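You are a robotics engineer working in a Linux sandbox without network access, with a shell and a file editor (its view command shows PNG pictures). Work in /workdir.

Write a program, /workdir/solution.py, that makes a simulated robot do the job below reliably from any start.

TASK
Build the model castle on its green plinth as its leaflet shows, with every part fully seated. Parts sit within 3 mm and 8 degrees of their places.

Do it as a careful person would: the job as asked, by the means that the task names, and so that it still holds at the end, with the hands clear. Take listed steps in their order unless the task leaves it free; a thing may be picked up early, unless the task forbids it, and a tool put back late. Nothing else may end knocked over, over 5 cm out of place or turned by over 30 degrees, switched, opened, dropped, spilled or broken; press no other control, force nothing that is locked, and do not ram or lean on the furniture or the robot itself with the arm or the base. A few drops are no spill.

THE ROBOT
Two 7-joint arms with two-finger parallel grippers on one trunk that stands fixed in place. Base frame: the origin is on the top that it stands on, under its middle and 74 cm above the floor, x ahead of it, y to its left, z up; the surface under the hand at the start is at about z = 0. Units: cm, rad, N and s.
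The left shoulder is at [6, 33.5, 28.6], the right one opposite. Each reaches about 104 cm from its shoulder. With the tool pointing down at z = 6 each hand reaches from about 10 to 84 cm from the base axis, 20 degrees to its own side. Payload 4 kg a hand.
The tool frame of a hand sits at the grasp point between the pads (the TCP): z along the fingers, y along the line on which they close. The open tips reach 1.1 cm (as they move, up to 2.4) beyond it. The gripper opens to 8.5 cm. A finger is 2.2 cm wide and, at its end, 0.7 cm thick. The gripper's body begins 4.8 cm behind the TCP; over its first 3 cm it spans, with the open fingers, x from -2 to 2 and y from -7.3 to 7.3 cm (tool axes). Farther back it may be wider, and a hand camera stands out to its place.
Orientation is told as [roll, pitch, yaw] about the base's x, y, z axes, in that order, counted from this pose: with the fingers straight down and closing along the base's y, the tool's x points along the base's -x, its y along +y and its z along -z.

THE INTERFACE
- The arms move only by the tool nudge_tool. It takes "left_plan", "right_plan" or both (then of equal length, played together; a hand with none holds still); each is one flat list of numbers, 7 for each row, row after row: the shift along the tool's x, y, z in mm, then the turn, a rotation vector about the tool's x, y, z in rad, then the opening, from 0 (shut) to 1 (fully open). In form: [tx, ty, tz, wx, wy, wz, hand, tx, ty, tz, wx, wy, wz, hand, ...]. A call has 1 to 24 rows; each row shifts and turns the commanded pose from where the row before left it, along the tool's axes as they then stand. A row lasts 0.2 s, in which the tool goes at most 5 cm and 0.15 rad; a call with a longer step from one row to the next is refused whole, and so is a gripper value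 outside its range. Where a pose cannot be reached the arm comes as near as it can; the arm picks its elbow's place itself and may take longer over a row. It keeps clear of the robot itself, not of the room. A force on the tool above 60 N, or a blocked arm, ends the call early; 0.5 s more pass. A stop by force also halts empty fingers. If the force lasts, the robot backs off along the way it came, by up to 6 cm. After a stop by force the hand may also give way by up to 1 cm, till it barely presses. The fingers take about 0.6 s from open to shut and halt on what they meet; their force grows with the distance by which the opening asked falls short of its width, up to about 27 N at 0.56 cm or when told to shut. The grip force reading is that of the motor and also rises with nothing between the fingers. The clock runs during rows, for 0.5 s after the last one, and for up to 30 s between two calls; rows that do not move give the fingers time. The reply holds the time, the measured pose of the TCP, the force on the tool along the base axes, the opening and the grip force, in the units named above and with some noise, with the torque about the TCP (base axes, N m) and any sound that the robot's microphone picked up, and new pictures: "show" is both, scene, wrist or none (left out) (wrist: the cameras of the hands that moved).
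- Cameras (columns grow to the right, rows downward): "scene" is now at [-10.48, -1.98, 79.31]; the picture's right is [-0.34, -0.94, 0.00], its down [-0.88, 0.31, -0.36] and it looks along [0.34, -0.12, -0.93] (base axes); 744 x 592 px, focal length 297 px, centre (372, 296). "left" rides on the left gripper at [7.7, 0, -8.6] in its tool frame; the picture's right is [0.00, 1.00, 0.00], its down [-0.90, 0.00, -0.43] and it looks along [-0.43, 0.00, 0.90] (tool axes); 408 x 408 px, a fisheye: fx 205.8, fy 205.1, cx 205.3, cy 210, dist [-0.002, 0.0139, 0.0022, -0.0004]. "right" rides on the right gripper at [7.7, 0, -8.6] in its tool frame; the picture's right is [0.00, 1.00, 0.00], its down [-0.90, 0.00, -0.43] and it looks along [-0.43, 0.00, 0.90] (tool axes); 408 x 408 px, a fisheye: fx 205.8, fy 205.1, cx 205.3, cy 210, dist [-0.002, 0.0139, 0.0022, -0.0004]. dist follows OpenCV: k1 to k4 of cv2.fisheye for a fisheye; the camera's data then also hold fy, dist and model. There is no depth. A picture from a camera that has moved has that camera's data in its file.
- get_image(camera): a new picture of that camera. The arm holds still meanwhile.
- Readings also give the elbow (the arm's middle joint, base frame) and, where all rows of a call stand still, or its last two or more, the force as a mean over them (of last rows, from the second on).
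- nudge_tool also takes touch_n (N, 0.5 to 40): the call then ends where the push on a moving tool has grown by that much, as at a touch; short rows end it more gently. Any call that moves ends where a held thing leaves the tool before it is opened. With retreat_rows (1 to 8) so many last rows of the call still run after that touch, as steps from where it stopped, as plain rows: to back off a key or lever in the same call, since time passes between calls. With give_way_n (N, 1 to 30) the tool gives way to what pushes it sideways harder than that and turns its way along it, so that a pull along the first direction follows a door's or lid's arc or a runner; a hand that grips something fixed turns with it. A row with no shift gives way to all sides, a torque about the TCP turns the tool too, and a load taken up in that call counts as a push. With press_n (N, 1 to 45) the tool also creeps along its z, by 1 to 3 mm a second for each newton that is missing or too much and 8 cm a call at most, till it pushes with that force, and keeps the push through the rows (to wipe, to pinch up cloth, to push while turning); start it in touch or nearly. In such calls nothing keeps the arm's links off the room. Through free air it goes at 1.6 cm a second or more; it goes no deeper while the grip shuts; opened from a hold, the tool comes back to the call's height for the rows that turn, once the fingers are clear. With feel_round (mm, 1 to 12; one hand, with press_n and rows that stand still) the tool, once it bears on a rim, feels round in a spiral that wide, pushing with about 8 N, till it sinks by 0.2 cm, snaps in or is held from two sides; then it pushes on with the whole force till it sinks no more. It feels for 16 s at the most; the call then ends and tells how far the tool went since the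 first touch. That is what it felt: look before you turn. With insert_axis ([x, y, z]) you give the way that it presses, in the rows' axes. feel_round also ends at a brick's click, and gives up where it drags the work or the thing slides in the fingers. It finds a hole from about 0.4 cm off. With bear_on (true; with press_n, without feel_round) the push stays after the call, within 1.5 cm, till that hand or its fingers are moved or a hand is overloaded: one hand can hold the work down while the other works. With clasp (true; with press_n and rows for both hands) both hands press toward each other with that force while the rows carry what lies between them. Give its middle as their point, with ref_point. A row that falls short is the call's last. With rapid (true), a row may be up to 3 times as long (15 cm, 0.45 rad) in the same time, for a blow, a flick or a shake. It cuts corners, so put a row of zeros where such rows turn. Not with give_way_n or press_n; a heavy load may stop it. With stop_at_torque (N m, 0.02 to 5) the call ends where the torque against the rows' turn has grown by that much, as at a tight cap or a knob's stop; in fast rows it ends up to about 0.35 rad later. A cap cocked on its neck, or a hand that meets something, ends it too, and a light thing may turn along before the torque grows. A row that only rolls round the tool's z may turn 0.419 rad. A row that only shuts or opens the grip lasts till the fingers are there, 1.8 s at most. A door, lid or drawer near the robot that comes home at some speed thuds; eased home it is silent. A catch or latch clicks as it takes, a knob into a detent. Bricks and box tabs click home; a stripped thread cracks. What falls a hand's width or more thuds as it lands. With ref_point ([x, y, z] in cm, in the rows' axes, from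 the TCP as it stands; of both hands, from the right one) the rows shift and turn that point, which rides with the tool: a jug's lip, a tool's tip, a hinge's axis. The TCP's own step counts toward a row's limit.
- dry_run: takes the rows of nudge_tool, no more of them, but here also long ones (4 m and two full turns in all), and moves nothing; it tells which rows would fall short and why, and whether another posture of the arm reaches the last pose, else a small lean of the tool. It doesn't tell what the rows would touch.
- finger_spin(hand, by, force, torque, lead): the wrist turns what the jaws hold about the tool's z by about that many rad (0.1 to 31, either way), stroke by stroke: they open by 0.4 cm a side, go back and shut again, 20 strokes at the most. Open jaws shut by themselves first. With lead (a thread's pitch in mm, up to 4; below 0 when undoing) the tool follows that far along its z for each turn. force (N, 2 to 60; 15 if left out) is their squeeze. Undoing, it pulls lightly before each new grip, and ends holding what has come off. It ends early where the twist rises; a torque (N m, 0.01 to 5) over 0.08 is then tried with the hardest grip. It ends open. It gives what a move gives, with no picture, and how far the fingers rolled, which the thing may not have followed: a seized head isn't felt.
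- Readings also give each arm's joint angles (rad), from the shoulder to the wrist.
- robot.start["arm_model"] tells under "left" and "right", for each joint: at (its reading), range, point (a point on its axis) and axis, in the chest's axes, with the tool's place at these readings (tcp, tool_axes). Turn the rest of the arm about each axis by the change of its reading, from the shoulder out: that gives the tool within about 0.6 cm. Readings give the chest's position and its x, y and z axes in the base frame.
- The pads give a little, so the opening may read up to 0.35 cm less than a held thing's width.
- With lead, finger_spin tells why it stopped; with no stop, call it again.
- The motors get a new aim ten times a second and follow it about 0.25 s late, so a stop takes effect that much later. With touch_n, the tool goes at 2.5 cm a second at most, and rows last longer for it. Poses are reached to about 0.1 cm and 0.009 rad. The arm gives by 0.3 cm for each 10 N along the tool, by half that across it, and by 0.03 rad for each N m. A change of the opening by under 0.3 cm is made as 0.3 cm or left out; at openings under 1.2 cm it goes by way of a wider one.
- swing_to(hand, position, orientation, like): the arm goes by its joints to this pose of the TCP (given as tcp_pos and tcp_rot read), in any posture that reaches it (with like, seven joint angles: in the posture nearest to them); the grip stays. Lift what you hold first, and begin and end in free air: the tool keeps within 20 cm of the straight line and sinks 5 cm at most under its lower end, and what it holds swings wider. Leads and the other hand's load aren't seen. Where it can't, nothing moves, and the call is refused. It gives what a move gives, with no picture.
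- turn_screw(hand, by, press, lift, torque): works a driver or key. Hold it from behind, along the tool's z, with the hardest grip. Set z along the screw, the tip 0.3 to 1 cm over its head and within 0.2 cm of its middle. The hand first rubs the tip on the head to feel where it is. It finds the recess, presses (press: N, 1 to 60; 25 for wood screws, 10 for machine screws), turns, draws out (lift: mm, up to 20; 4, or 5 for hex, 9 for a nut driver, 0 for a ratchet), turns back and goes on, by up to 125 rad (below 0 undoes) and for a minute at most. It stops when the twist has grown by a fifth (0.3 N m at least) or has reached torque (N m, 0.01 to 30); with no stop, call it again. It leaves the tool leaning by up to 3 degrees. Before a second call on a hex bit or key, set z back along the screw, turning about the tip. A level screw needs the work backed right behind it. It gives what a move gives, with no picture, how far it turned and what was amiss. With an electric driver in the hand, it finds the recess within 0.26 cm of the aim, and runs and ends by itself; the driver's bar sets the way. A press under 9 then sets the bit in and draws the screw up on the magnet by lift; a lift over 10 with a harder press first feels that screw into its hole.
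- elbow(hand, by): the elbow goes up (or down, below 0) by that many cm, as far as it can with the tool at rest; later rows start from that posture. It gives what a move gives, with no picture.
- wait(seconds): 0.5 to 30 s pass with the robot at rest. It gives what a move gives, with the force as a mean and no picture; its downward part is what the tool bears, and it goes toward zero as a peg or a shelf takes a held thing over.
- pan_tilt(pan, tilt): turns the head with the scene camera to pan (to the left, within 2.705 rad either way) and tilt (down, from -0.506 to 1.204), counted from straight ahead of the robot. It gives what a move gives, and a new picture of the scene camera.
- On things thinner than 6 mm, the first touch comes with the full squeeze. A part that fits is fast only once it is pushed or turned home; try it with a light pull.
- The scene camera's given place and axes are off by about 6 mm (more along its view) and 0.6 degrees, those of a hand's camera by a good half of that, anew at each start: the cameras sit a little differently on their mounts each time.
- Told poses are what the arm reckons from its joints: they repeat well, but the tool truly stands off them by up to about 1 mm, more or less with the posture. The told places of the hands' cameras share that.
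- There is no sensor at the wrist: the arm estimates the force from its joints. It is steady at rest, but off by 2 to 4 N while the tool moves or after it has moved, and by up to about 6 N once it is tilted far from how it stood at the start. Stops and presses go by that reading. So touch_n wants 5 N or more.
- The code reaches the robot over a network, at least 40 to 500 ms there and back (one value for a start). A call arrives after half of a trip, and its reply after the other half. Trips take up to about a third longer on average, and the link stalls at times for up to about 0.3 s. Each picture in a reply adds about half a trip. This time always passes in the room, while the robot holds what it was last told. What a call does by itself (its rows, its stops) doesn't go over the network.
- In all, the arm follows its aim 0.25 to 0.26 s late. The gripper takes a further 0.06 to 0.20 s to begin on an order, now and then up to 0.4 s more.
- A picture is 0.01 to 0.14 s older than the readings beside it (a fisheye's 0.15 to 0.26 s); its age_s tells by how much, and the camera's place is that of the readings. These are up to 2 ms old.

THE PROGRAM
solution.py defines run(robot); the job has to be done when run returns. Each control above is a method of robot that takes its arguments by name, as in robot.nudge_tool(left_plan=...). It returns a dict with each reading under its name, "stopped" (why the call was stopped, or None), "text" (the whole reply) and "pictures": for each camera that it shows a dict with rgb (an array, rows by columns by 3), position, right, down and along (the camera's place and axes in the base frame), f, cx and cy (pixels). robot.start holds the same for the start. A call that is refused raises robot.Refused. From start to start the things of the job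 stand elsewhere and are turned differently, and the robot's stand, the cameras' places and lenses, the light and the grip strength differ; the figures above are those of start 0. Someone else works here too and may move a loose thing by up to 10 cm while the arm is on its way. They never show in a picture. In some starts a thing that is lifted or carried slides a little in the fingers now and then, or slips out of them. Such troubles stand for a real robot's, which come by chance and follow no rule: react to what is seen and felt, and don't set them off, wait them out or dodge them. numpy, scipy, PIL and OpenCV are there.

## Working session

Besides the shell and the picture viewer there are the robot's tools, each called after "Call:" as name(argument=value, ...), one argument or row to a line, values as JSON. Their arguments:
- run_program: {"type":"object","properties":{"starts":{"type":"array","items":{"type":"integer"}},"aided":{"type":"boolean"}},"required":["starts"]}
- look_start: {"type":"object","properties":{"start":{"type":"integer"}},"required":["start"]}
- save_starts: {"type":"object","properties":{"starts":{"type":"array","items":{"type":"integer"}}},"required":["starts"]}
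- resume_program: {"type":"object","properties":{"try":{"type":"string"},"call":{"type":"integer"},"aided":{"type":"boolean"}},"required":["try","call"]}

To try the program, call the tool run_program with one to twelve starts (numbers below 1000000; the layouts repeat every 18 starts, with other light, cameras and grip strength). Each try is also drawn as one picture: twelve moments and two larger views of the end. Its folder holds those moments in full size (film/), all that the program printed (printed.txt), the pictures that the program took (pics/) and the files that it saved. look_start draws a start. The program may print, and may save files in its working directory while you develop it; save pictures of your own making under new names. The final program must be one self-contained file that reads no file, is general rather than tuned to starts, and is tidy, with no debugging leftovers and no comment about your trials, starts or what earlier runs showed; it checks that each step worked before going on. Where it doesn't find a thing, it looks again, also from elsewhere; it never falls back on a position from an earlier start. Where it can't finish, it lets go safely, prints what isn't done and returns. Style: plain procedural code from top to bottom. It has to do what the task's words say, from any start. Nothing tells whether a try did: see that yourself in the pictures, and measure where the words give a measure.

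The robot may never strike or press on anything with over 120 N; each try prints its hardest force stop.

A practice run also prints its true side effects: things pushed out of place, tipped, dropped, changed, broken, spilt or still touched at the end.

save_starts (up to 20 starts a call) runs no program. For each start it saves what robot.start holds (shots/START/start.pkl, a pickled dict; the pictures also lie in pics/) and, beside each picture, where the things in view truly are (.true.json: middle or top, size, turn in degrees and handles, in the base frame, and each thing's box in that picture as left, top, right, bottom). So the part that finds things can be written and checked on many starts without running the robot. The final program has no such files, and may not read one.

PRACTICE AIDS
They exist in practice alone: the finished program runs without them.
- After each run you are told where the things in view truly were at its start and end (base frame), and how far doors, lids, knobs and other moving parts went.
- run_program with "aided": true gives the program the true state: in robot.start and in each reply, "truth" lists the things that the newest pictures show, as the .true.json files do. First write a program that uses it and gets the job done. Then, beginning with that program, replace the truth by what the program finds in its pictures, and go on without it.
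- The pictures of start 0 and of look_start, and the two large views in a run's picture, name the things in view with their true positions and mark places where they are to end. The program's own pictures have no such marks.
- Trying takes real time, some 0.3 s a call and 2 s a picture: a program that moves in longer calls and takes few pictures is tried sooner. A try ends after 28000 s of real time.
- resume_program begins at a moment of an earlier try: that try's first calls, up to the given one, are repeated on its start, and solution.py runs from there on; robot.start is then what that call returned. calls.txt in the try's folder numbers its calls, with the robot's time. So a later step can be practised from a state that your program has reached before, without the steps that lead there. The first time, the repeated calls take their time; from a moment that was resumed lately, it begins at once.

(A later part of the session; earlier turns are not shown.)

```bash
cd /workdir && ls && wc -l src/*
```

```text
__pycache__
build.py
cache
cam.py
cand.py
crop.py
dev.py
devinit.py
devrun.py
devsol.py
drops.py
e2.py
e3.py
e4.py
e5.py
e6.py
ed.py
exp1.py
fake.py
findtest.py
fitplinth.py
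ft1.txt
ft2.txt
inspstat.py
kin.py
lint.py
meas.py
mont.py
mot.py
o1
o2
ov.py
pics
pl.py
plantest.py
pt_a.txt
pt_b.txt
ratestat.py
refpose.py
rp.py
runs
rv.py
scen.json
seatstat.py
seatstat2.py
seatstat3.py
shots
slides.py
slips.py
sol_026.py
sol_035.py
solution.py
src
src_bak10
src_bak11
src_bak6
src_bak7
src_bak8
src_bak9
start0
summ.py
survey_exp.py
sv.py
t1.py
t10.py
t11.py
t12.py
t13.py
t14.py
t15.py
t16.py
t17.py
t18.py
t19.py
t2.py
t20.py
t21.py
t22.py
t23.py
t24.py
t25.py
t26.py
t27.py
t3.py
t30.py
t31.py
t32.py
t33.py
t34.py
t35.py
t36.py
t37.py
t38.py
t39.py
t4.py
t40.py
t41.py
t42.py
t43.py
t44.py
t5.py
t6.py
t7.py
t8.py
t8b.py
t8c.py
t8d.py
t8e.py
t9.py
tr.py
v
    86 src/00_head.py
   185 src/10_shapes.py
   214 src/20_edges.py
   378 src/30_finding.py
   445 src/40_arm.py
   110 src/50_looking.py
   301 src/60_planning.py
   595 src/70_handling.py
   174 src/90_main.py
  2488 total
```

```bash
cd /workdir && cat src/70_handling*
```

```text
# ---------------------------------------------------------------- keeping track of the parts

def loose_parts():
    return [p for p in S.parts if not any(p is q for q in (*S.built.values(), *S.held.values()))]


def holder_of(part):
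    return next((hand for hand in HANDS if S.held[hand] is part), None)


def lose(part, where):
    part.pose, part.last_seen, part.views, part.searches = None, where, [], 0
    S.disturbed = True


def note_holder(part):
    """Where a part that can't stand alone is seen standing beside the plinth, there is its holder."""
    for holder in S.holders:
        if holder.part is part and abs(part.pose[2, 2]) > 0.9 and ground(centre(part)) < PLINTH_TOP:
            foot = apply(part.pose, UP * part.shape.middle[2]) * (1, 1, 0)
            holder.pose = shift(*foot + UP * ground(foot)) @ turn(z=np.arctan2(part.pose[1, 0], part.pose[0, 0]))


def things_near(point, without):
    """The shapes and poses of what may hide something at a point."""
    return [(p.shape, p.pose) for p in S.parts + S.holders
            if p is not without and p.pose is not None and norm(centre(p) - point) < 14]


def views_round(hand, point, count=3, turn_by=0.0, out=11.0, height=23.0):
    """Close views of a point from several sides."""
    park(OTHER[hand])
    views, toward = [], np.arctan2(*(tool(hand)[:2, 3] - point[:2])[::-1]) + turn_by
    for k in range(count):
        for aside, far, up in ((0, out, 0), (0.6, out, 0), (-0.6, out, 0), (0, 4, 2), (0, out, 7)):
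            angle = toward + 2 * np.pi * k / count + aside
            eye = np.r_[point[:2] + far * np.array([np.cos(angle), np.sin(angle)]), height + up]
            view = look_from(hand, eye, point)
            if view:
                views.append(view)
                break
    return views


def recheck(views, point):
    """Fits the loose parts round a point anew; one that the views don't confirm counts as lost."""
    for part in loose_parts():
        if part.pose is not None and norm(centre(part) - point) < 15:
            seen, others = nearest_views(views, centre(part), 7), things_near(centre(part), part)
            if len(seen) >= 2:
                again = Record(**vars(part))
                best_fit(again, [part.pose], seen, others)
                rate(again, seen, others)
                dbg('recheck', part.name, part.rating, again.rating, again.support, centre(again) - centre(part), truth_error(part))
                if again.rating < 0.72 * min(part.rating, 0.7):
                    lose(part, centre(part))
                elif norm(centre(again) - centre(part)) > 0.3:
                    part.pose, part.views = again.pose, []


def least_rating(part):
    """How well a part has to fit the views; one that has long been looked for gets the benefit of the doubt."""
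    return FAIR_RATING if part.searches < 4 else LEAST_RATING


def adopt(lost, found, views):
    """Gives lost parts the poses of those that were found; a doubtful find only tells where to look."""
    for find in sorted(found, key=lambda find: -find.rating):
        part = next(p for p in lost if p.pose is None and p.name == find.name)
        if find.rating > least_rating(part):
            part.pose, part.rating, part.support = find.pose, find.rating, find.support
            part.views = nearest_views(views, centre(part), 4)
            note_holder(part)
        elif part.last_seen is None:
            part.last_seen = centre(find)


def on_seat(part, step, views):
    """What the views show of a part on or about the seat of a step."""
    seat = seat_of(step)
    find, others = Record(name=part.name, shape=part.shape), things_near(seat[:3, 3], part)
    fit = fit_about(part.shape, seat, views, others)
    find.pose, find.support = fit.pose, fit.support
    rate(find, views, others)
    return find


def hand_near(point):
    return HANDS[int(point[1] < 0)]


def look_closer(find, views, known):
    """The best fit of a doubtful find in close views, which are added to the others."""
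    spot = centre(find) * (1, 1, 0)
    close = views_round(hand_near(spot), spot, 4)
    if len(close) < 4:
        close += views_round(OTHER[hand_near(spot)], spot, 4, 0.8)
    close, views[:] = close + nearest_views(views, spot, 3), views + close
    better = find_parts({find.name: 1}, close, spot[:2] - 12, (24, 24), known)
    if close and not any(other.rating > GOOD_RATING for other in better):
        find = better[0] if better else examine(find, close)
        better = [tumble(find, nearest_views(close, centre(find), 5), things_near(spot, None))]
    dbg('closer', find.name, find.rating, spot, [(f.rating, centre(f), truth_error(f)) for f in better])
    return better


def find_lost(part, step):
    """Looks for a part whose place is unknown: where it was last seen, then all over the table."""
    part.searches += 1
    if part.searches <= 2 and part.last_seen is not None:
        spot = part.last_seen * (1, 1, 0)
        hand = hand_near(spot) if part.searches == 1 else OTHER[hand_near(spot)]
        views = views_round(hand, spot, 5, part.searches, height=26)
        recheck(views, spot)
        corner, size = spot[:2] - 20, (40, 40)
    else:
        views = view_table(offset=(-3, 7)[part.searches % 2])
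        corner, size = S.table[:2, 3] - TABLE_SIZE[::-1] / 2, TABLE_SIZE[::-1]
    lost, known = [p for p in loose_parts() if p.pose is None], [p for p in S.parts if p.pose is not None]
    found = find_parts(Counter(p.name for p in lost), views, corner, size, known) if views else []
    if part.name == STEPS[step][0] and not any(find.name == part.name and find.rating > GOOD_RATING for find in found):
        seated = on_seat(part, step, views)
        dbg('on seat', seated.rating, seated.support)
        if seated.rating > max([0.5] + [find.rating for find in found if find.name == part.name]):
            found = [seated] + [find for find in found if find.name != part.name]
    for find in [find for find in found if find.rating < FAIR_RATING + 0.05]:
        found = [other for other in found if other is not find]
        found += look_closer(find, views, known + found)
    dbg('search', part.searches, [(f.name, f.rating, centre(f), truth_error(f)) for f in found])
    adopt(lost, found, views)


def inspect(hand, part):
    """Looks closely at a part and at what stands round it."""
    middle = centre(part)
    views = views_round(hand, middle)
    recheck(views, middle)
    if part.pose is not None:
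        part.views = views + part.views[:4]
        polish(part, part.views, things_near(middle, part))
        at_rest = settled(part.shape, part.pose)
        if distance(part.shape, part.pose, at_rest) < (0.4 if -0.35 < hovering(part.shape, part.pose) < 0 else 0.25):
            part.pose = at_rest
        note_holder(part)
        dbg('inspected', part.name, len(views), part.rating, part.support, centre(part) - middle, truth_error(part))
        if part.rating < least_rating(part) - 0.02:
            lose(part, middle)


# ---------------------------------------------------------------- taking and leaving

# How a part may have slid between the pads: along the tool's x and z, and turned about its y.
SMALL_SLIDES = [(0, 0, 0), (0.5, 0, 0), (-0.5, 0, 0), (0, 0.5, 0), (0, 1.0, 0), (0, -0.4, 0),
                (0, 0, 0.17), (0, 0, -0.17)]
LONG_SLIDES = list(product([0], np.arange(0, 3.1, 0.6), (0, 0.2, -0.2)))
LOOSE_HOLD = (0.3, 0.04, 0.3, 0.006, 0.1, 0.008), (6, 5, 4, 3, 2, 2)


def fit_hold(hand, views, start, slides, spread, reaches):
    """Fits a held part, which the pads leave free to slide and to turn about their axis, from poses near start."""
    part, at = S.held[hand], tool(hand)
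    others = things_near(centre(part), part)
    fits = [fit_pose(part.shape, at @ shift(x=x, z=z) @ turn(y=angle) @ inv(at) @ start, views, spread, reaches, others,
                     axes=at[:3, :3]) for x, z, angle in slides]
    return max(fits, key=lambda fit: merit(part.shape, fit, views, others))


def by_pole(hand, view, *ranges):
    """A held flag's pose: where a view best shows its red pole and the pole's end.

    The ranges tell how far it may have moved along the tool's x, y and z, and turned about its y.
    """
    at, red = tool(hand), redness(view.smooth)
    moves = np.array(list(product(*ranges)))
    poses = np.tile(np.eye(4), (len(moves), 1, 1))
    poses[:, :3, :3], poses[:, :3, 3] = Rotation.from_rotvec(moves[:, 3:] * (0, 1, 0)).as_matrix(), moves[:, :3]
    poses = at @ poses @ S.held[hand].as_taken
    tips, axes = poses[:, :3, 3], poses[:, :3, 2]
    across = np.cross(axes, unit(tips - camera_pose(view)[:3, 3]))
    sine = norm(across)[:, None]
    pole, end = tips + axes * np.arange(0.2, 3, 0.3)[:, None, None], tips - axes * 0.14 * np.sqrt(sine ** -2 - 1)
    middle, left, right = (sample(red, project(view, pole + unit(across) * aside)).sum(0) for aside in (0, 0.4, -0.4))
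    within, beyond = (sample(red, project(view, end + axes / sine * along)) for along in (0.2, -0.2))
    return poses[np.argmax(((2 * middle - left - right) / 8 + within - beyond) / (1 + moves[:, 0] ** 2))]


def refine_hold(hand, view):
    """Corrects a held part's place by the hand's own view, which tells little about depth and tilt.

    Tells whether the part looks as if it had slid.
    """
    part, at = S.held[hand], tool(hand)
    part.pose = at @ part.as_taken
    if part.name == "flag":
        part.pose = by_pole(hand, view, np.arange(-0.8, 0.81, 0.02), np.arange(-0.14, 0.15, 0.02), [0], [0])
        part.in_hand = inv(at) @ part.pose
        dbg('hold flag', part.in_hand[:3, 3] - part.as_taken[:3, 3], truth_error(part), show=(view, [(part.shape, part.pose)]))
        return True
    near = fit_hold(hand, [view], part.pose, [(0, 0, 0)], (0.1, 0.04, 0.015, 0.004, 0.015, 0.005), (4, 3, 2, 2))
    free = fit_hold(hand, [view], part.pose, SMALL_SLIDES + LONG_SLIDES[9::3], *LOOSE_HOLD)
    pixels = [project(view, apply(fit.pose, part.shape.skin)) for fit in (near, free)]
    apart = np.median(norm(pixels[1] - pixels[0]))
    dbg('hold', part.name, near.support, free.support, apart, (inv(at) @ near.pose)[:3, 3] - part.as_taken[:3, 3], truth_error(part, near.pose), show=(view, [(part.shape, near.pose), (part.shape, free.pose)]))
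    part.pose, part.in_hand = near.pose, inv(at) @ near.pose
    return apart > 2 and free.support > 1.25 * near.support


def agreement(part, pose, views):
    """How well the views confirm a part's pose, each with the small error that its camera may have."""
    others = things_near(centre(part), part)
    fits = [fit_pose(part.shape, pose, [view], [0.1] * 3 + [0.006] * 3, (4, 3, 2), others) for view in views]
    return np.mean([fit.support for fit in fits])


def measure_hold(hand, views):
    """Finds a held part by views from both hands; tells how far it has slid."""
    part, at = S.held[hand], tool(hand)
    part.pose = at @ part.as_taken
    if part.name == "flag" and abs(part.pose[:3, 2] @ at[:3, 2]) > 0.6 and part.pose[2, 2] > 0.9:
        pose = by_pole(hand, views[-1], np.arange(-1, 1.01, 0.05), [0], np.arange(-0.6, 2.8, 0.08),
                       np.arange(-0.3, 0.31, 0.02))
        sure = True
    else:
        pose = part.pose
        for slides in (SMALL_SLIDES + LONG_SLIDES[3:], SMALL_SLIDES, SMALL_SLIDES):
            pose = fit_hold(hand, views, pose, slides, *LOOSE_HOLD).pose
        sure = agreement(part, pose, views) > max(1.1 * agreement(part, part.pose, views), 0.3)
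    slid = distance(part.shape, pose, part.pose)
    dbg('measured', slid, agreement(part, pose, views), agreement(part, part.pose, views), truth_error(part), truth_error(part, pose), show=(views[-1], [(part.shape, part.pose), (part.shape, pose)]))
    doubtful = 0.58 if part.name in HOLDERS else 0.45  # thin parts are measured less well
    slid *= sure and slid > (0.2 if part.failures else doubtful)
    if slid:
        dbg('SLID', slid)
        part.pose, part.as_taken = pose, inv(at) @ pose
        part.grip = Record(pose=inv(part.as_taken), width=opening(hand))
    part.in_hand = part.as_taken
    return slid


def side_view(hand):
    """A view of a held part from the other hand, as nearly along the line between the pads as can be; or None."""
    at, target = tool(hand), centre(S.held[hand])
    toward = unit((6, -SIDE[hand] * 33, target[2]) - target)
    ways = [unit(np.array([np.cos(a), np.sin(a), rise])) for a in np.arange(16) * np.pi / 8 for rise in (0.45, 0.8)]
    for way in sorted(ways, key=lambda way: -abs(way @ at[:3, 1]) - 0.3 * way @ toward):
        sight = np.linspace(target + 3 * way, target + 20 * way, 18)
        if abs(way @ at[:3, 1]) > 0.45 and box_gap(hand_boxes(opening(hand))[8:], at, sight) > 1:
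            view = look_from(OTHER[hand], sight[-1], target)
            if view:
                return view
    return None


def feel_toward(hand, goal, step=0.2):
    """Moves slowly till the tool meets something; tells how far it stayed short of the goal."""
    play(hand, line(S.command[hand], goal, step=step), touch_n=6)
    return norm(tool(hand)[:3, 3] - goal[:3, 3])


def close_on(hand, part, grip, to_ground=False):
    """Goes from the stand-off to a grip on a part, or on till the tips all but touch the ground, and grips."""
    start, goal = S.command[hand], part.pose @ grip.pose
    move(hand, goal @ shift(z=-STAND_OFF * 0.8))
    short = feel_toward(hand, goal, step=0.45)
    if short < 0.35:
        if to_ground:
            feel_toward(hand, goal @ shift(z=0.6), step=0.1)
            dbg('ground', (inv(goal) @ tool(hand))[:3, 3], S.reading[hand + '_force'], bool(S.reading['stopped']))
            move(hand, S.command[hand] @ shift(z=tip_reach(opening(hand)) - tip_reach(grip.width) - 0.04))
        set_fingers(hand, 0)
    dbg('closed', short, bool(S.reading['stopped']), opening(hand), grip.width, S.reading[hand + '_force'])
    if short >= 0.35 or abs(opening(hand) - grip.width + 0.05) > min(0.4, grip.width * 0.3):
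        set_fingers(hand, max(grip.width + LET_GO, opening(hand) + 0.4))
        move(hand, start, step=1.5)
        raise Trouble(f"the {hand} hand did not get hold of the {part.name}")
    off = inv(tool(hand)) @ goal
    part.in_hand = part.as_taken = shift(x=off[0, 3], z=off[2, 3]) @ turn(y=rotvec(off)[1]) @ inv(grip.pose)
    S.held[hand], part.grip, part.views, part.failures, part.by_its_edge = part, grip, [], 0, to_ground


def take(part, pick):
    """Picks a part up."""
    part.pose = part.pose @ pick.spin
    hand, goal = pick.hand, part.pose @ pick.pose
    park(OTHER[hand])
    set_fingers(hand, pick.width + pick.play)
    travel(hand, goal @ shift(z=-STAND_OFF), [goal, shift(z=STAND_OFF) @ goal], margin=min(pick.margin, 1.0))
    view, others = photograph(hand), things_near(centre(part), part)
    now = fit_pose(part.shape, part.pose, [view], (0.15, 0.15, 0.01, 0.005, 0.005, 0.03), (6, 4, 3, 2), others)
    colour = max(0.3 * coloured(part.shape, now.pose, [view], others), 0.5 * now.support)  # colours fail in deep shade
    dbg('before grip', now.support, colour, apply(now.pose, part.shape.middle) - centre(part), truth_error(part, now.pose), show=(view, [(part.shape, now.pose)]))
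    if now.support + colour < 0.75 * min(part.rating, 0.7) or distance(part.shape, now.pose, part.pose) > 0.5:
        part.views = []
        S.dead_ends.append((hand, goal @ shift(z=-STAND_OFF)))
        raise Trouble(f"the {part.name} is not where it was seen")
    part.pose = by_pennant(part, now.pose, [view]) if now.pose[2, 2] > 0.9 else now.pose
    try:
        close_on(hand, part, pick, to_ground=pick.depth < 0.6 and ground_gap(hand_boxes(pick.width), goal) < 0.35)
    except Trouble:
        part.misses += 1
        lose(part, centre(part))
        S.dead_ends.append((hand, goal @ shift(z=-STAND_OFF)))
        raise
    move(hand, shift(z=STAND_OFF) @ S.command[hand], step=1.0)


def let_go(hand, wider):
    """Opens the fingers and draws them back."""
    set_fingers(hand, opening(hand) + wider)
    S.held[hand] = None
    move(hand, S.command[hand] @ shift(z=-STAND_OFF), step=1.5)


def carry_over(hand, part, pose, height):
    """Brings a held part to some height over a pose."""
    park(OTHER[hand])
    goal = pose @ inv(part.in_hand)
    travel(hand, shift(z=height) @ goal, [goal, goal @ shift(z=-STAND_OFF)], margin=1.0)


def set_down(hand, part, pose):
    """Sets a held part on the table."""
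    carry_over(hand, part, pose, STAND_OFF)
    feel_toward(hand, shift(z=-0.6) @ pose @ inv(part.in_hand), step=0.3)
    part.pose = settled(part.shape, tool(hand) @ part.in_hand)
    let_go(hand, PLAY)


def lay_aside(hand):
    """Puts a held part down on a free spot just as it hangs, with the tool pointing down."""
    part = S.held[hand]
    for pose in free_spots(part, turn(y=np.pi) @ part.in_hand):
        at = pose @ inv(part.in_hand)
        at = shift(z=max(0.3 - ground_gap(hand_boxes(opening(hand)), at), 0)) @ at
        if find_route(hand, shift(z=STAND_OFF) @ at, [at], margin=1.0, tidy=False):
            return set_down(hand, part, at @ part.in_hand)
    go_home(hand)
    raise Trouble(f"there is no room for the {part.name}")


def hand_over(giver, part, grip, pose):
    """Passes a held part to the other hand."""
    taker = OTHER[giver]
    park(taker)
    goal = pose @ inv(part.in_hand)
    travel(giver, goal, [goal @ shift(z=-STAND_OFF)])
    part.pose = tool(giver) @ part.in_hand
    goal = part.pose @ grip.pose
    set_fingers(taker, grip.width + PLAY)
    travel(taker, goal @ shift(z=-STAND_OFF), [goal], margin=0.4)
    views = [photograph(giver), photograph(taker)]
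    measure_hold(giver, views)
    part.pose = fit_pose(part.shape, part.pose, views, (0.15, 0.15, 0.15, 0.02, 0.02, 0.02), (4, 3, 2)).pose
    dbg('offered', truth_error(part), show=(views[1], [(part.shape, part.pose)]))
    close_on(taker, part, grip)
    let_go(giver, LET_GO)
    park(giver)


def drag(part, step):
    """Draws a part that can't be gripped to more open ground, with the shut finger tips pressed on it."""
    plan, part.misses = plan_drag(part, step), 0
    if plan is None:
        S.dead_ends = []
        if part.rating < GOOD_RATING:
            lose(part, None)
        raise Trouble(f"the {part.name} can't be reached")
    hand, pose, way = plan
    dbg('DRAG', hand, pose[:3, 3], slant(pose), way)
    park(OTHER[hand])
    set_fingers(hand, 0)
    travel(hand, pose @ shift(z=-STAND_OFF), [pose, *line(pose, shift(*way) @ pose)], margin=0.3)
    S.dead_ends.append((hand, pose @ shift(z=-STAND_OFF)))
    lose(part, centre(part) + way / 2)
    if feel_toward(hand, pose @ shift(z=0.7), step=0.3) < 1.5:
        at = S.command[hand]
        play(hand, line(at, shift(*way) @ at, least=20), press_n=7, insert_axis=(-at[2, :3]).tolist())
        dbg('dragged', tool(hand)[:3, 3] - at[:3, 3], S.reading[hand + '_force'], S.reading['stopped'])
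    move(hand, S.command[hand] @ shift(z=-STAND_OFF), step=1.5)


def recover():
    """After a mishap: backs the hands away from whatever they are near."""
    S.command = {hand: tool(hand) for hand in HANDS}
    for hand in sorted(HANDS, key=lambda hand: S.held[hand] is not None):
        at = tool(hand)
        if box_gap(hand_boxes(opening(hand)), at, obstacles(hand)) < 2.5 or at[2, 3] < 14:
            back = shift(z=STAND_OFF) @ at if S.held[hand] else at @ shift(z=-STAND_OFF)
            if feel_toward(hand, back, step=0.5) > 3:  # a push that eases is felt as a touch, too
                feel_toward(hand, back, step=0.5)


# ---------------------------------------------------------------- seating a part

SEATED = 0.14  # how far over its seat a part may seem to be when it is down
DROPS_IN = {"portcullis": 2.0, "flag": 0.6}  # heights from which deep seats take their parts for sure
FIRST_SEARCH = (0, 0, 0.12, -0.12)  # along the tool's x, where the pads leave a part free
WIDER_SEARCH = (0, 0.09, -0.09, 0.18, -0.18, 0.27, -0.27, 0.36, -0.36)


def fit_plinth(views):
    return fit_pose(PLINTH, S.plinth, views, (0.2, 0.2, 0.015, 0.0005, 0.0005, 0.006), (6, 4, 3, 2),
                    things_near(S.plinth[:3, 3], None))


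def sight_plinth(views):
    """Fits the plinth anew, and tells whether it stands as it did. The board is loose; all on it goes with it."""
    fit = fit_plinth(views)
    rough = find_plinth(views) if fit.support < 0.36 and views else None
    if rough is not None:
        wide = fit_pose(PLINTH, rough, views, (1, 1, 0.015, 0.0005, 0.0005, 0.05), (12, 9, 6, 4, 3, 2))
        fit = wide if wide.support > 1.2 * fit.support else fit
    drift, pushed = fit.pose @ inv(S.plinth), distance(PLINTH, fit.pose, S.plinth) > 0.7
    dbg('plinth', fit.support, fit.pose[:3, 3] - S.plinth[:3, 3], 1000 * rotvec(drift)[2], 'PUSHED' * bool(pushed))
    if fit.support > 0.25:
        on_board = [p for p in loose_parts() + S.holders if pushed and p.pose is not None and ground(centre(p)) > 0]
        for thing in [*S.built.values(), *on_board]:
            thing.pose, thing.views = drift @ thing.pose, []
        S.plinth = fit.pose
    return fit.support > 0.25 and not pushed


def measure_from_aside(hand, view):
    """How far a part held over the plinth has slid; it is turned to the other hand's camera if need be."""
    part, hover = S.held[hand], S.command[hand]
    second, turn_back = side_view(hand), []
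    for yaw in (1.5, -1.5):
        path = not second and not turn_back and find_route(hand, turned(shift(z=2) @ hover, yaw * UP))
        if path and play(hand, path):
            part.pose, turn_back = tool(hand) @ part.in_hand, [hover, *path][-2::-1]
            view, second = photograph(hand), side_view(hand)
    slid = 0.0
    if second:
        second.told = S.plinth @ inv(fit_plinth([second]).pose) @ second.told
        play(OTHER[hand], second.way_back)
        slid = measure_hold(hand, [view, second])
    play(hand, turn_back)
    dbg('aside', bool(second), len(turn_back))
    return slid


def sight_seat(hand, step, from_aside=False):
    """Finds the held part and its seat in one view, so that the camera's errors are the same for both.

    Where the part may have slid, the other hand takes a second view.
    """
    view, below, part = photograph(hand), STEPS[step][1], S.held[hand]
    in_question = refine_hold(hand, view)
    if not sight_plinth([view]):
        S.disturbed = True
        raise Trouble("the plinth is not where it was seen")
    if below is not None:
        base = S.built[below]
        fit = fit_pose(base.shape, base.pose, [view], (0.05, 0.05, 0.015, 0.002, 0.002, 0.004), (3, 2, 2),
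                       things_near(centre(base), base), prior=seat_of(below))
        dbg('base', fit.support, apply(fit.pose, base.shape.middle) - apply(seat_of(below), base.shape.middle))
        base.pose = fit.pose
    if from_aside and (in_question or part.failures or part.name in HOLDERS):
        slid = measure_from_aside(hand, view)
        part.failures += 2 * (slid > 0.8)
        if slid > 0.5:
            raise Trouble(f"the {part.name} has slid in the {hand} hand")


def feel_in(hand, part, step, spin):
    """Feels for the seat with a held part that hangs over it; tells at what height it is in, or None."""
    _, below, _, depth = STEPS[step]

    def aim(height, aside=(0, 0)):
        return shift(*tool(hand)[:2, :2] @ aside, height) @ seat_of(step) @ spin @ inv(part.in_hand)

    def press(**options):
        play(hand, [S.command[hand]] * 3, press_n=12, insert_axis=(-tool(hand)[2, :3]).tolist(), **options)

    def over_seat():
        return apply(inv(seat_of(step)), (tool(hand) @ part.in_hand)[:3, 3])[2]

    move(hand, aim(over_seat()))
    if feel_toward(hand, aim(depth + 0.7), step=0.5) > 0.4:
        return None
    for attempt, along in enumerate(WIDER_SEARCH if part.failures else FIRST_SEARCH):
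        aside = along, 0.05 * np.sin(2.4 * (attempt + part.failures)) * bool(along)
        sight_seat(hand, step)
        move(hand, aim(over_seat() - 0.35, aside))
        feel_toward(hand, aim(-0.3, aside), step=0.15)
        dbg('touch', attempt, apply(inv(seat_of(step)), (tool(hand) @ part.in_hand)[:3, 3]), S.reading[hand + '_force'], bool(S.reading['stopped']), truth_error(part, None, step))
        if over_seat() > depth + 0.35:
            return None
        if over_seat() > SEATED:
            press()
            dbg('pressed', over_seat(), S.reading[hand + '_force'], truth_error(part, None, step))
        if over_seat() > depth - 0.15 and below is None and part.failures and attempt % 3 == 2:
            press(feel_round=2)
            dbg('felt', over_seat(), bool(S.reading['stopped']), truth_error(part, None, step))
        height = over_seat()
        if height < DROPS_IN.get(part.name, min(0.43 * depth, 0.4)):
            return height
        if height > depth - 0.15:  # it stands on the rim, which tells how far it sticks out of the fingers
            part.in_hand = part.as_taken = inv(tool(hand)) @ shift(z=depth - height) @ tool(hand) @ part.as_taken
        move(hand, shift(z=depth + 0.7 - over_seat()) @ S.command[hand], step=0.5)
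    return None


def insert(hand, part, step, spin):
    """Lowers a held part into its seat, aiming by the hand's camera and by touch."""
    skyline = max([PLINTH_TOP + 1] + [apply(p.pose, p.shape.skin)[:, 2].max() for p in S.built.values()])
    carry_over(hand, part, seat_of(step) @ spin, skyline + SAG + 1.5 - seat_of(step)[2, 3])
    hover = S.command[hand][2, 3]
    sight_seat(hand, step, from_aside=True)
    height = feel_in(hand, part, step, spin)
    if height is None:
        part.failures += 1
        S.disturbed |= part.failures == 2
        move(hand, shift(z=hover - S.command[hand][2, 3]) @ S.command[hand], step=1.0)
        raise Trouble(f"the {part.name} does not go in")
    part.pose, S.built[step] = seat_of(step), part
    let_go(hand, LET_GO)
    view = photograph(hand)
    if part.name == "flag":
        check_pennant(step, view)
    if height > SEATED or astray(step, [view]) is not None:
        check_castle(hand, [step])


def fit_about(shape, seat, views, others):
    """The best fit of a part that may have come to rest over its seat, beside it or askew."""
    leans = np.vstack([np.eye(3), -np.eye(3)]) * 0.12
    starts = [seat, shift(z=0.6) @ seat] + [seat @ shift(z=0.3) @ turn(*lean) for lean in leans]
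    spread = (0.08, 0.08, 0.3, 0.05, 0.05, 0.05)
    if len(views) > 2:
        spread = (0.3, 0.3, 0.3, 0.1, 0.1, 0.1)
        starts += [seat @ shift(*aside, 0.5) for aside in ((0.8, 0), (-0.8, 0), (0, 0.8), (0, -0.8))]
    return best_supported(shape, starts, views, spread, (5, 4, 3, 2), others)


def astray(step, views):
    """Where the views show the part of a step if that is not its seat; else None."""
    part, seat = S.built[step], seat_of(step)
    others = things_near(centre(part), part)
    seated = fit_pose(part.shape, seat, views, (0.05, 0.05, 0.02, 0.004, 0.004, 0.01), (3, 2, 2), others)
    free = fit_about(part.shape, seat, views, others)
    at_middle, anywhere, least = (0.42, 0.58, 0.27) if len(views) > 2 else (0.28, 0.52, 0.2)
    off = norm(apply(free.pose, part.shape.middle) - apply(seat, part.shape.middle))
    cocked = np.ptp(apply(free.pose, part.shape.skin[part.shape.skin[:, 2] < 0.1])[:, 2]) > 0.33
    moved = cocked or off > at_middle or distance(part.shape, free.pose, seat) > anywhere
    pennant = by_pennant(part, free.pose, views)
    twist = abs(rotvec(inv(seat) @ pennant)[2]) if part.shape.turns == 1 else 0
    dbg('seat', step, len(views), seated.support, free.support, off, distance(part.shape, free.pose, seat), coloured(part.shape, seat, views, others), twist, truth_error(part, None, step), show=(views[0], [(part.shape, seated.pose), (part.shape, free.pose)]))
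    if seated.support < least or twist > 0.16 or moved and free.support > 1.1 * seated.support:
        return pennant
    return None


def unbuild(step):
    """Counts the part of a step, and all that rests on it, as loose again."""
    part = S.built.pop(step)
    part.views = []
    for later in list(S.built):
        if later in S.built and STEPS[later][1] == step:
            unbuild(later)


def check_pennant(step, view):
    """A flag may roll as the pads shut on it; the view from right over it shows best where it points."""
    part, seat = S.built[step], seat_of(step)
    pose = by_pennant(part, fit_about(part.shape, seat, [view], things_near(centre(part), part)).pose, [view])
    dbg('pennant', np.degrees(rotvec(inv(seat) @ pose)[2]), truth_error(part, None, step))
    if abs(rotvec(inv(seat) @ pose)[2]) > 0.08:
        part.pose = pose
        unbuild(step)
        raise Trouble("the pennant points askew")


def check_castle(hand, steps):
    """Looks at the castle from all round; parts that are not in their seats count as loose again.

    A part that bears another is partly hidden, and is in its seat if that one is.
    """
    views = views_round(hand, S.plinth[:3, 3] + 3 * UP, 4, out=14, height=27)
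    if len(views) < 3:
        views += views_round(OTHER[hand], S.plinth[:3, 3] + 3 * UP, 4, out=14, height=27)
    if not views:
        raise Trouble("the castle can't be seen")
    sight_plinth(views)
    S.disturbed = False
    for step in sorted(steps, reverse=True):
        hidden = any(later > step and STEPS[later][1] in (step, STEPS[step][1] or -1) for later in S.built)
        pose = None if hidden or step not in S.built else astray(step, views)
        if pose is not None:
            dbg('UNSEATED', step)
            print(f"the {STEPS[step][0]} is not in its seat")
            S.built[step].pose = pose
            unbuild(step)
```

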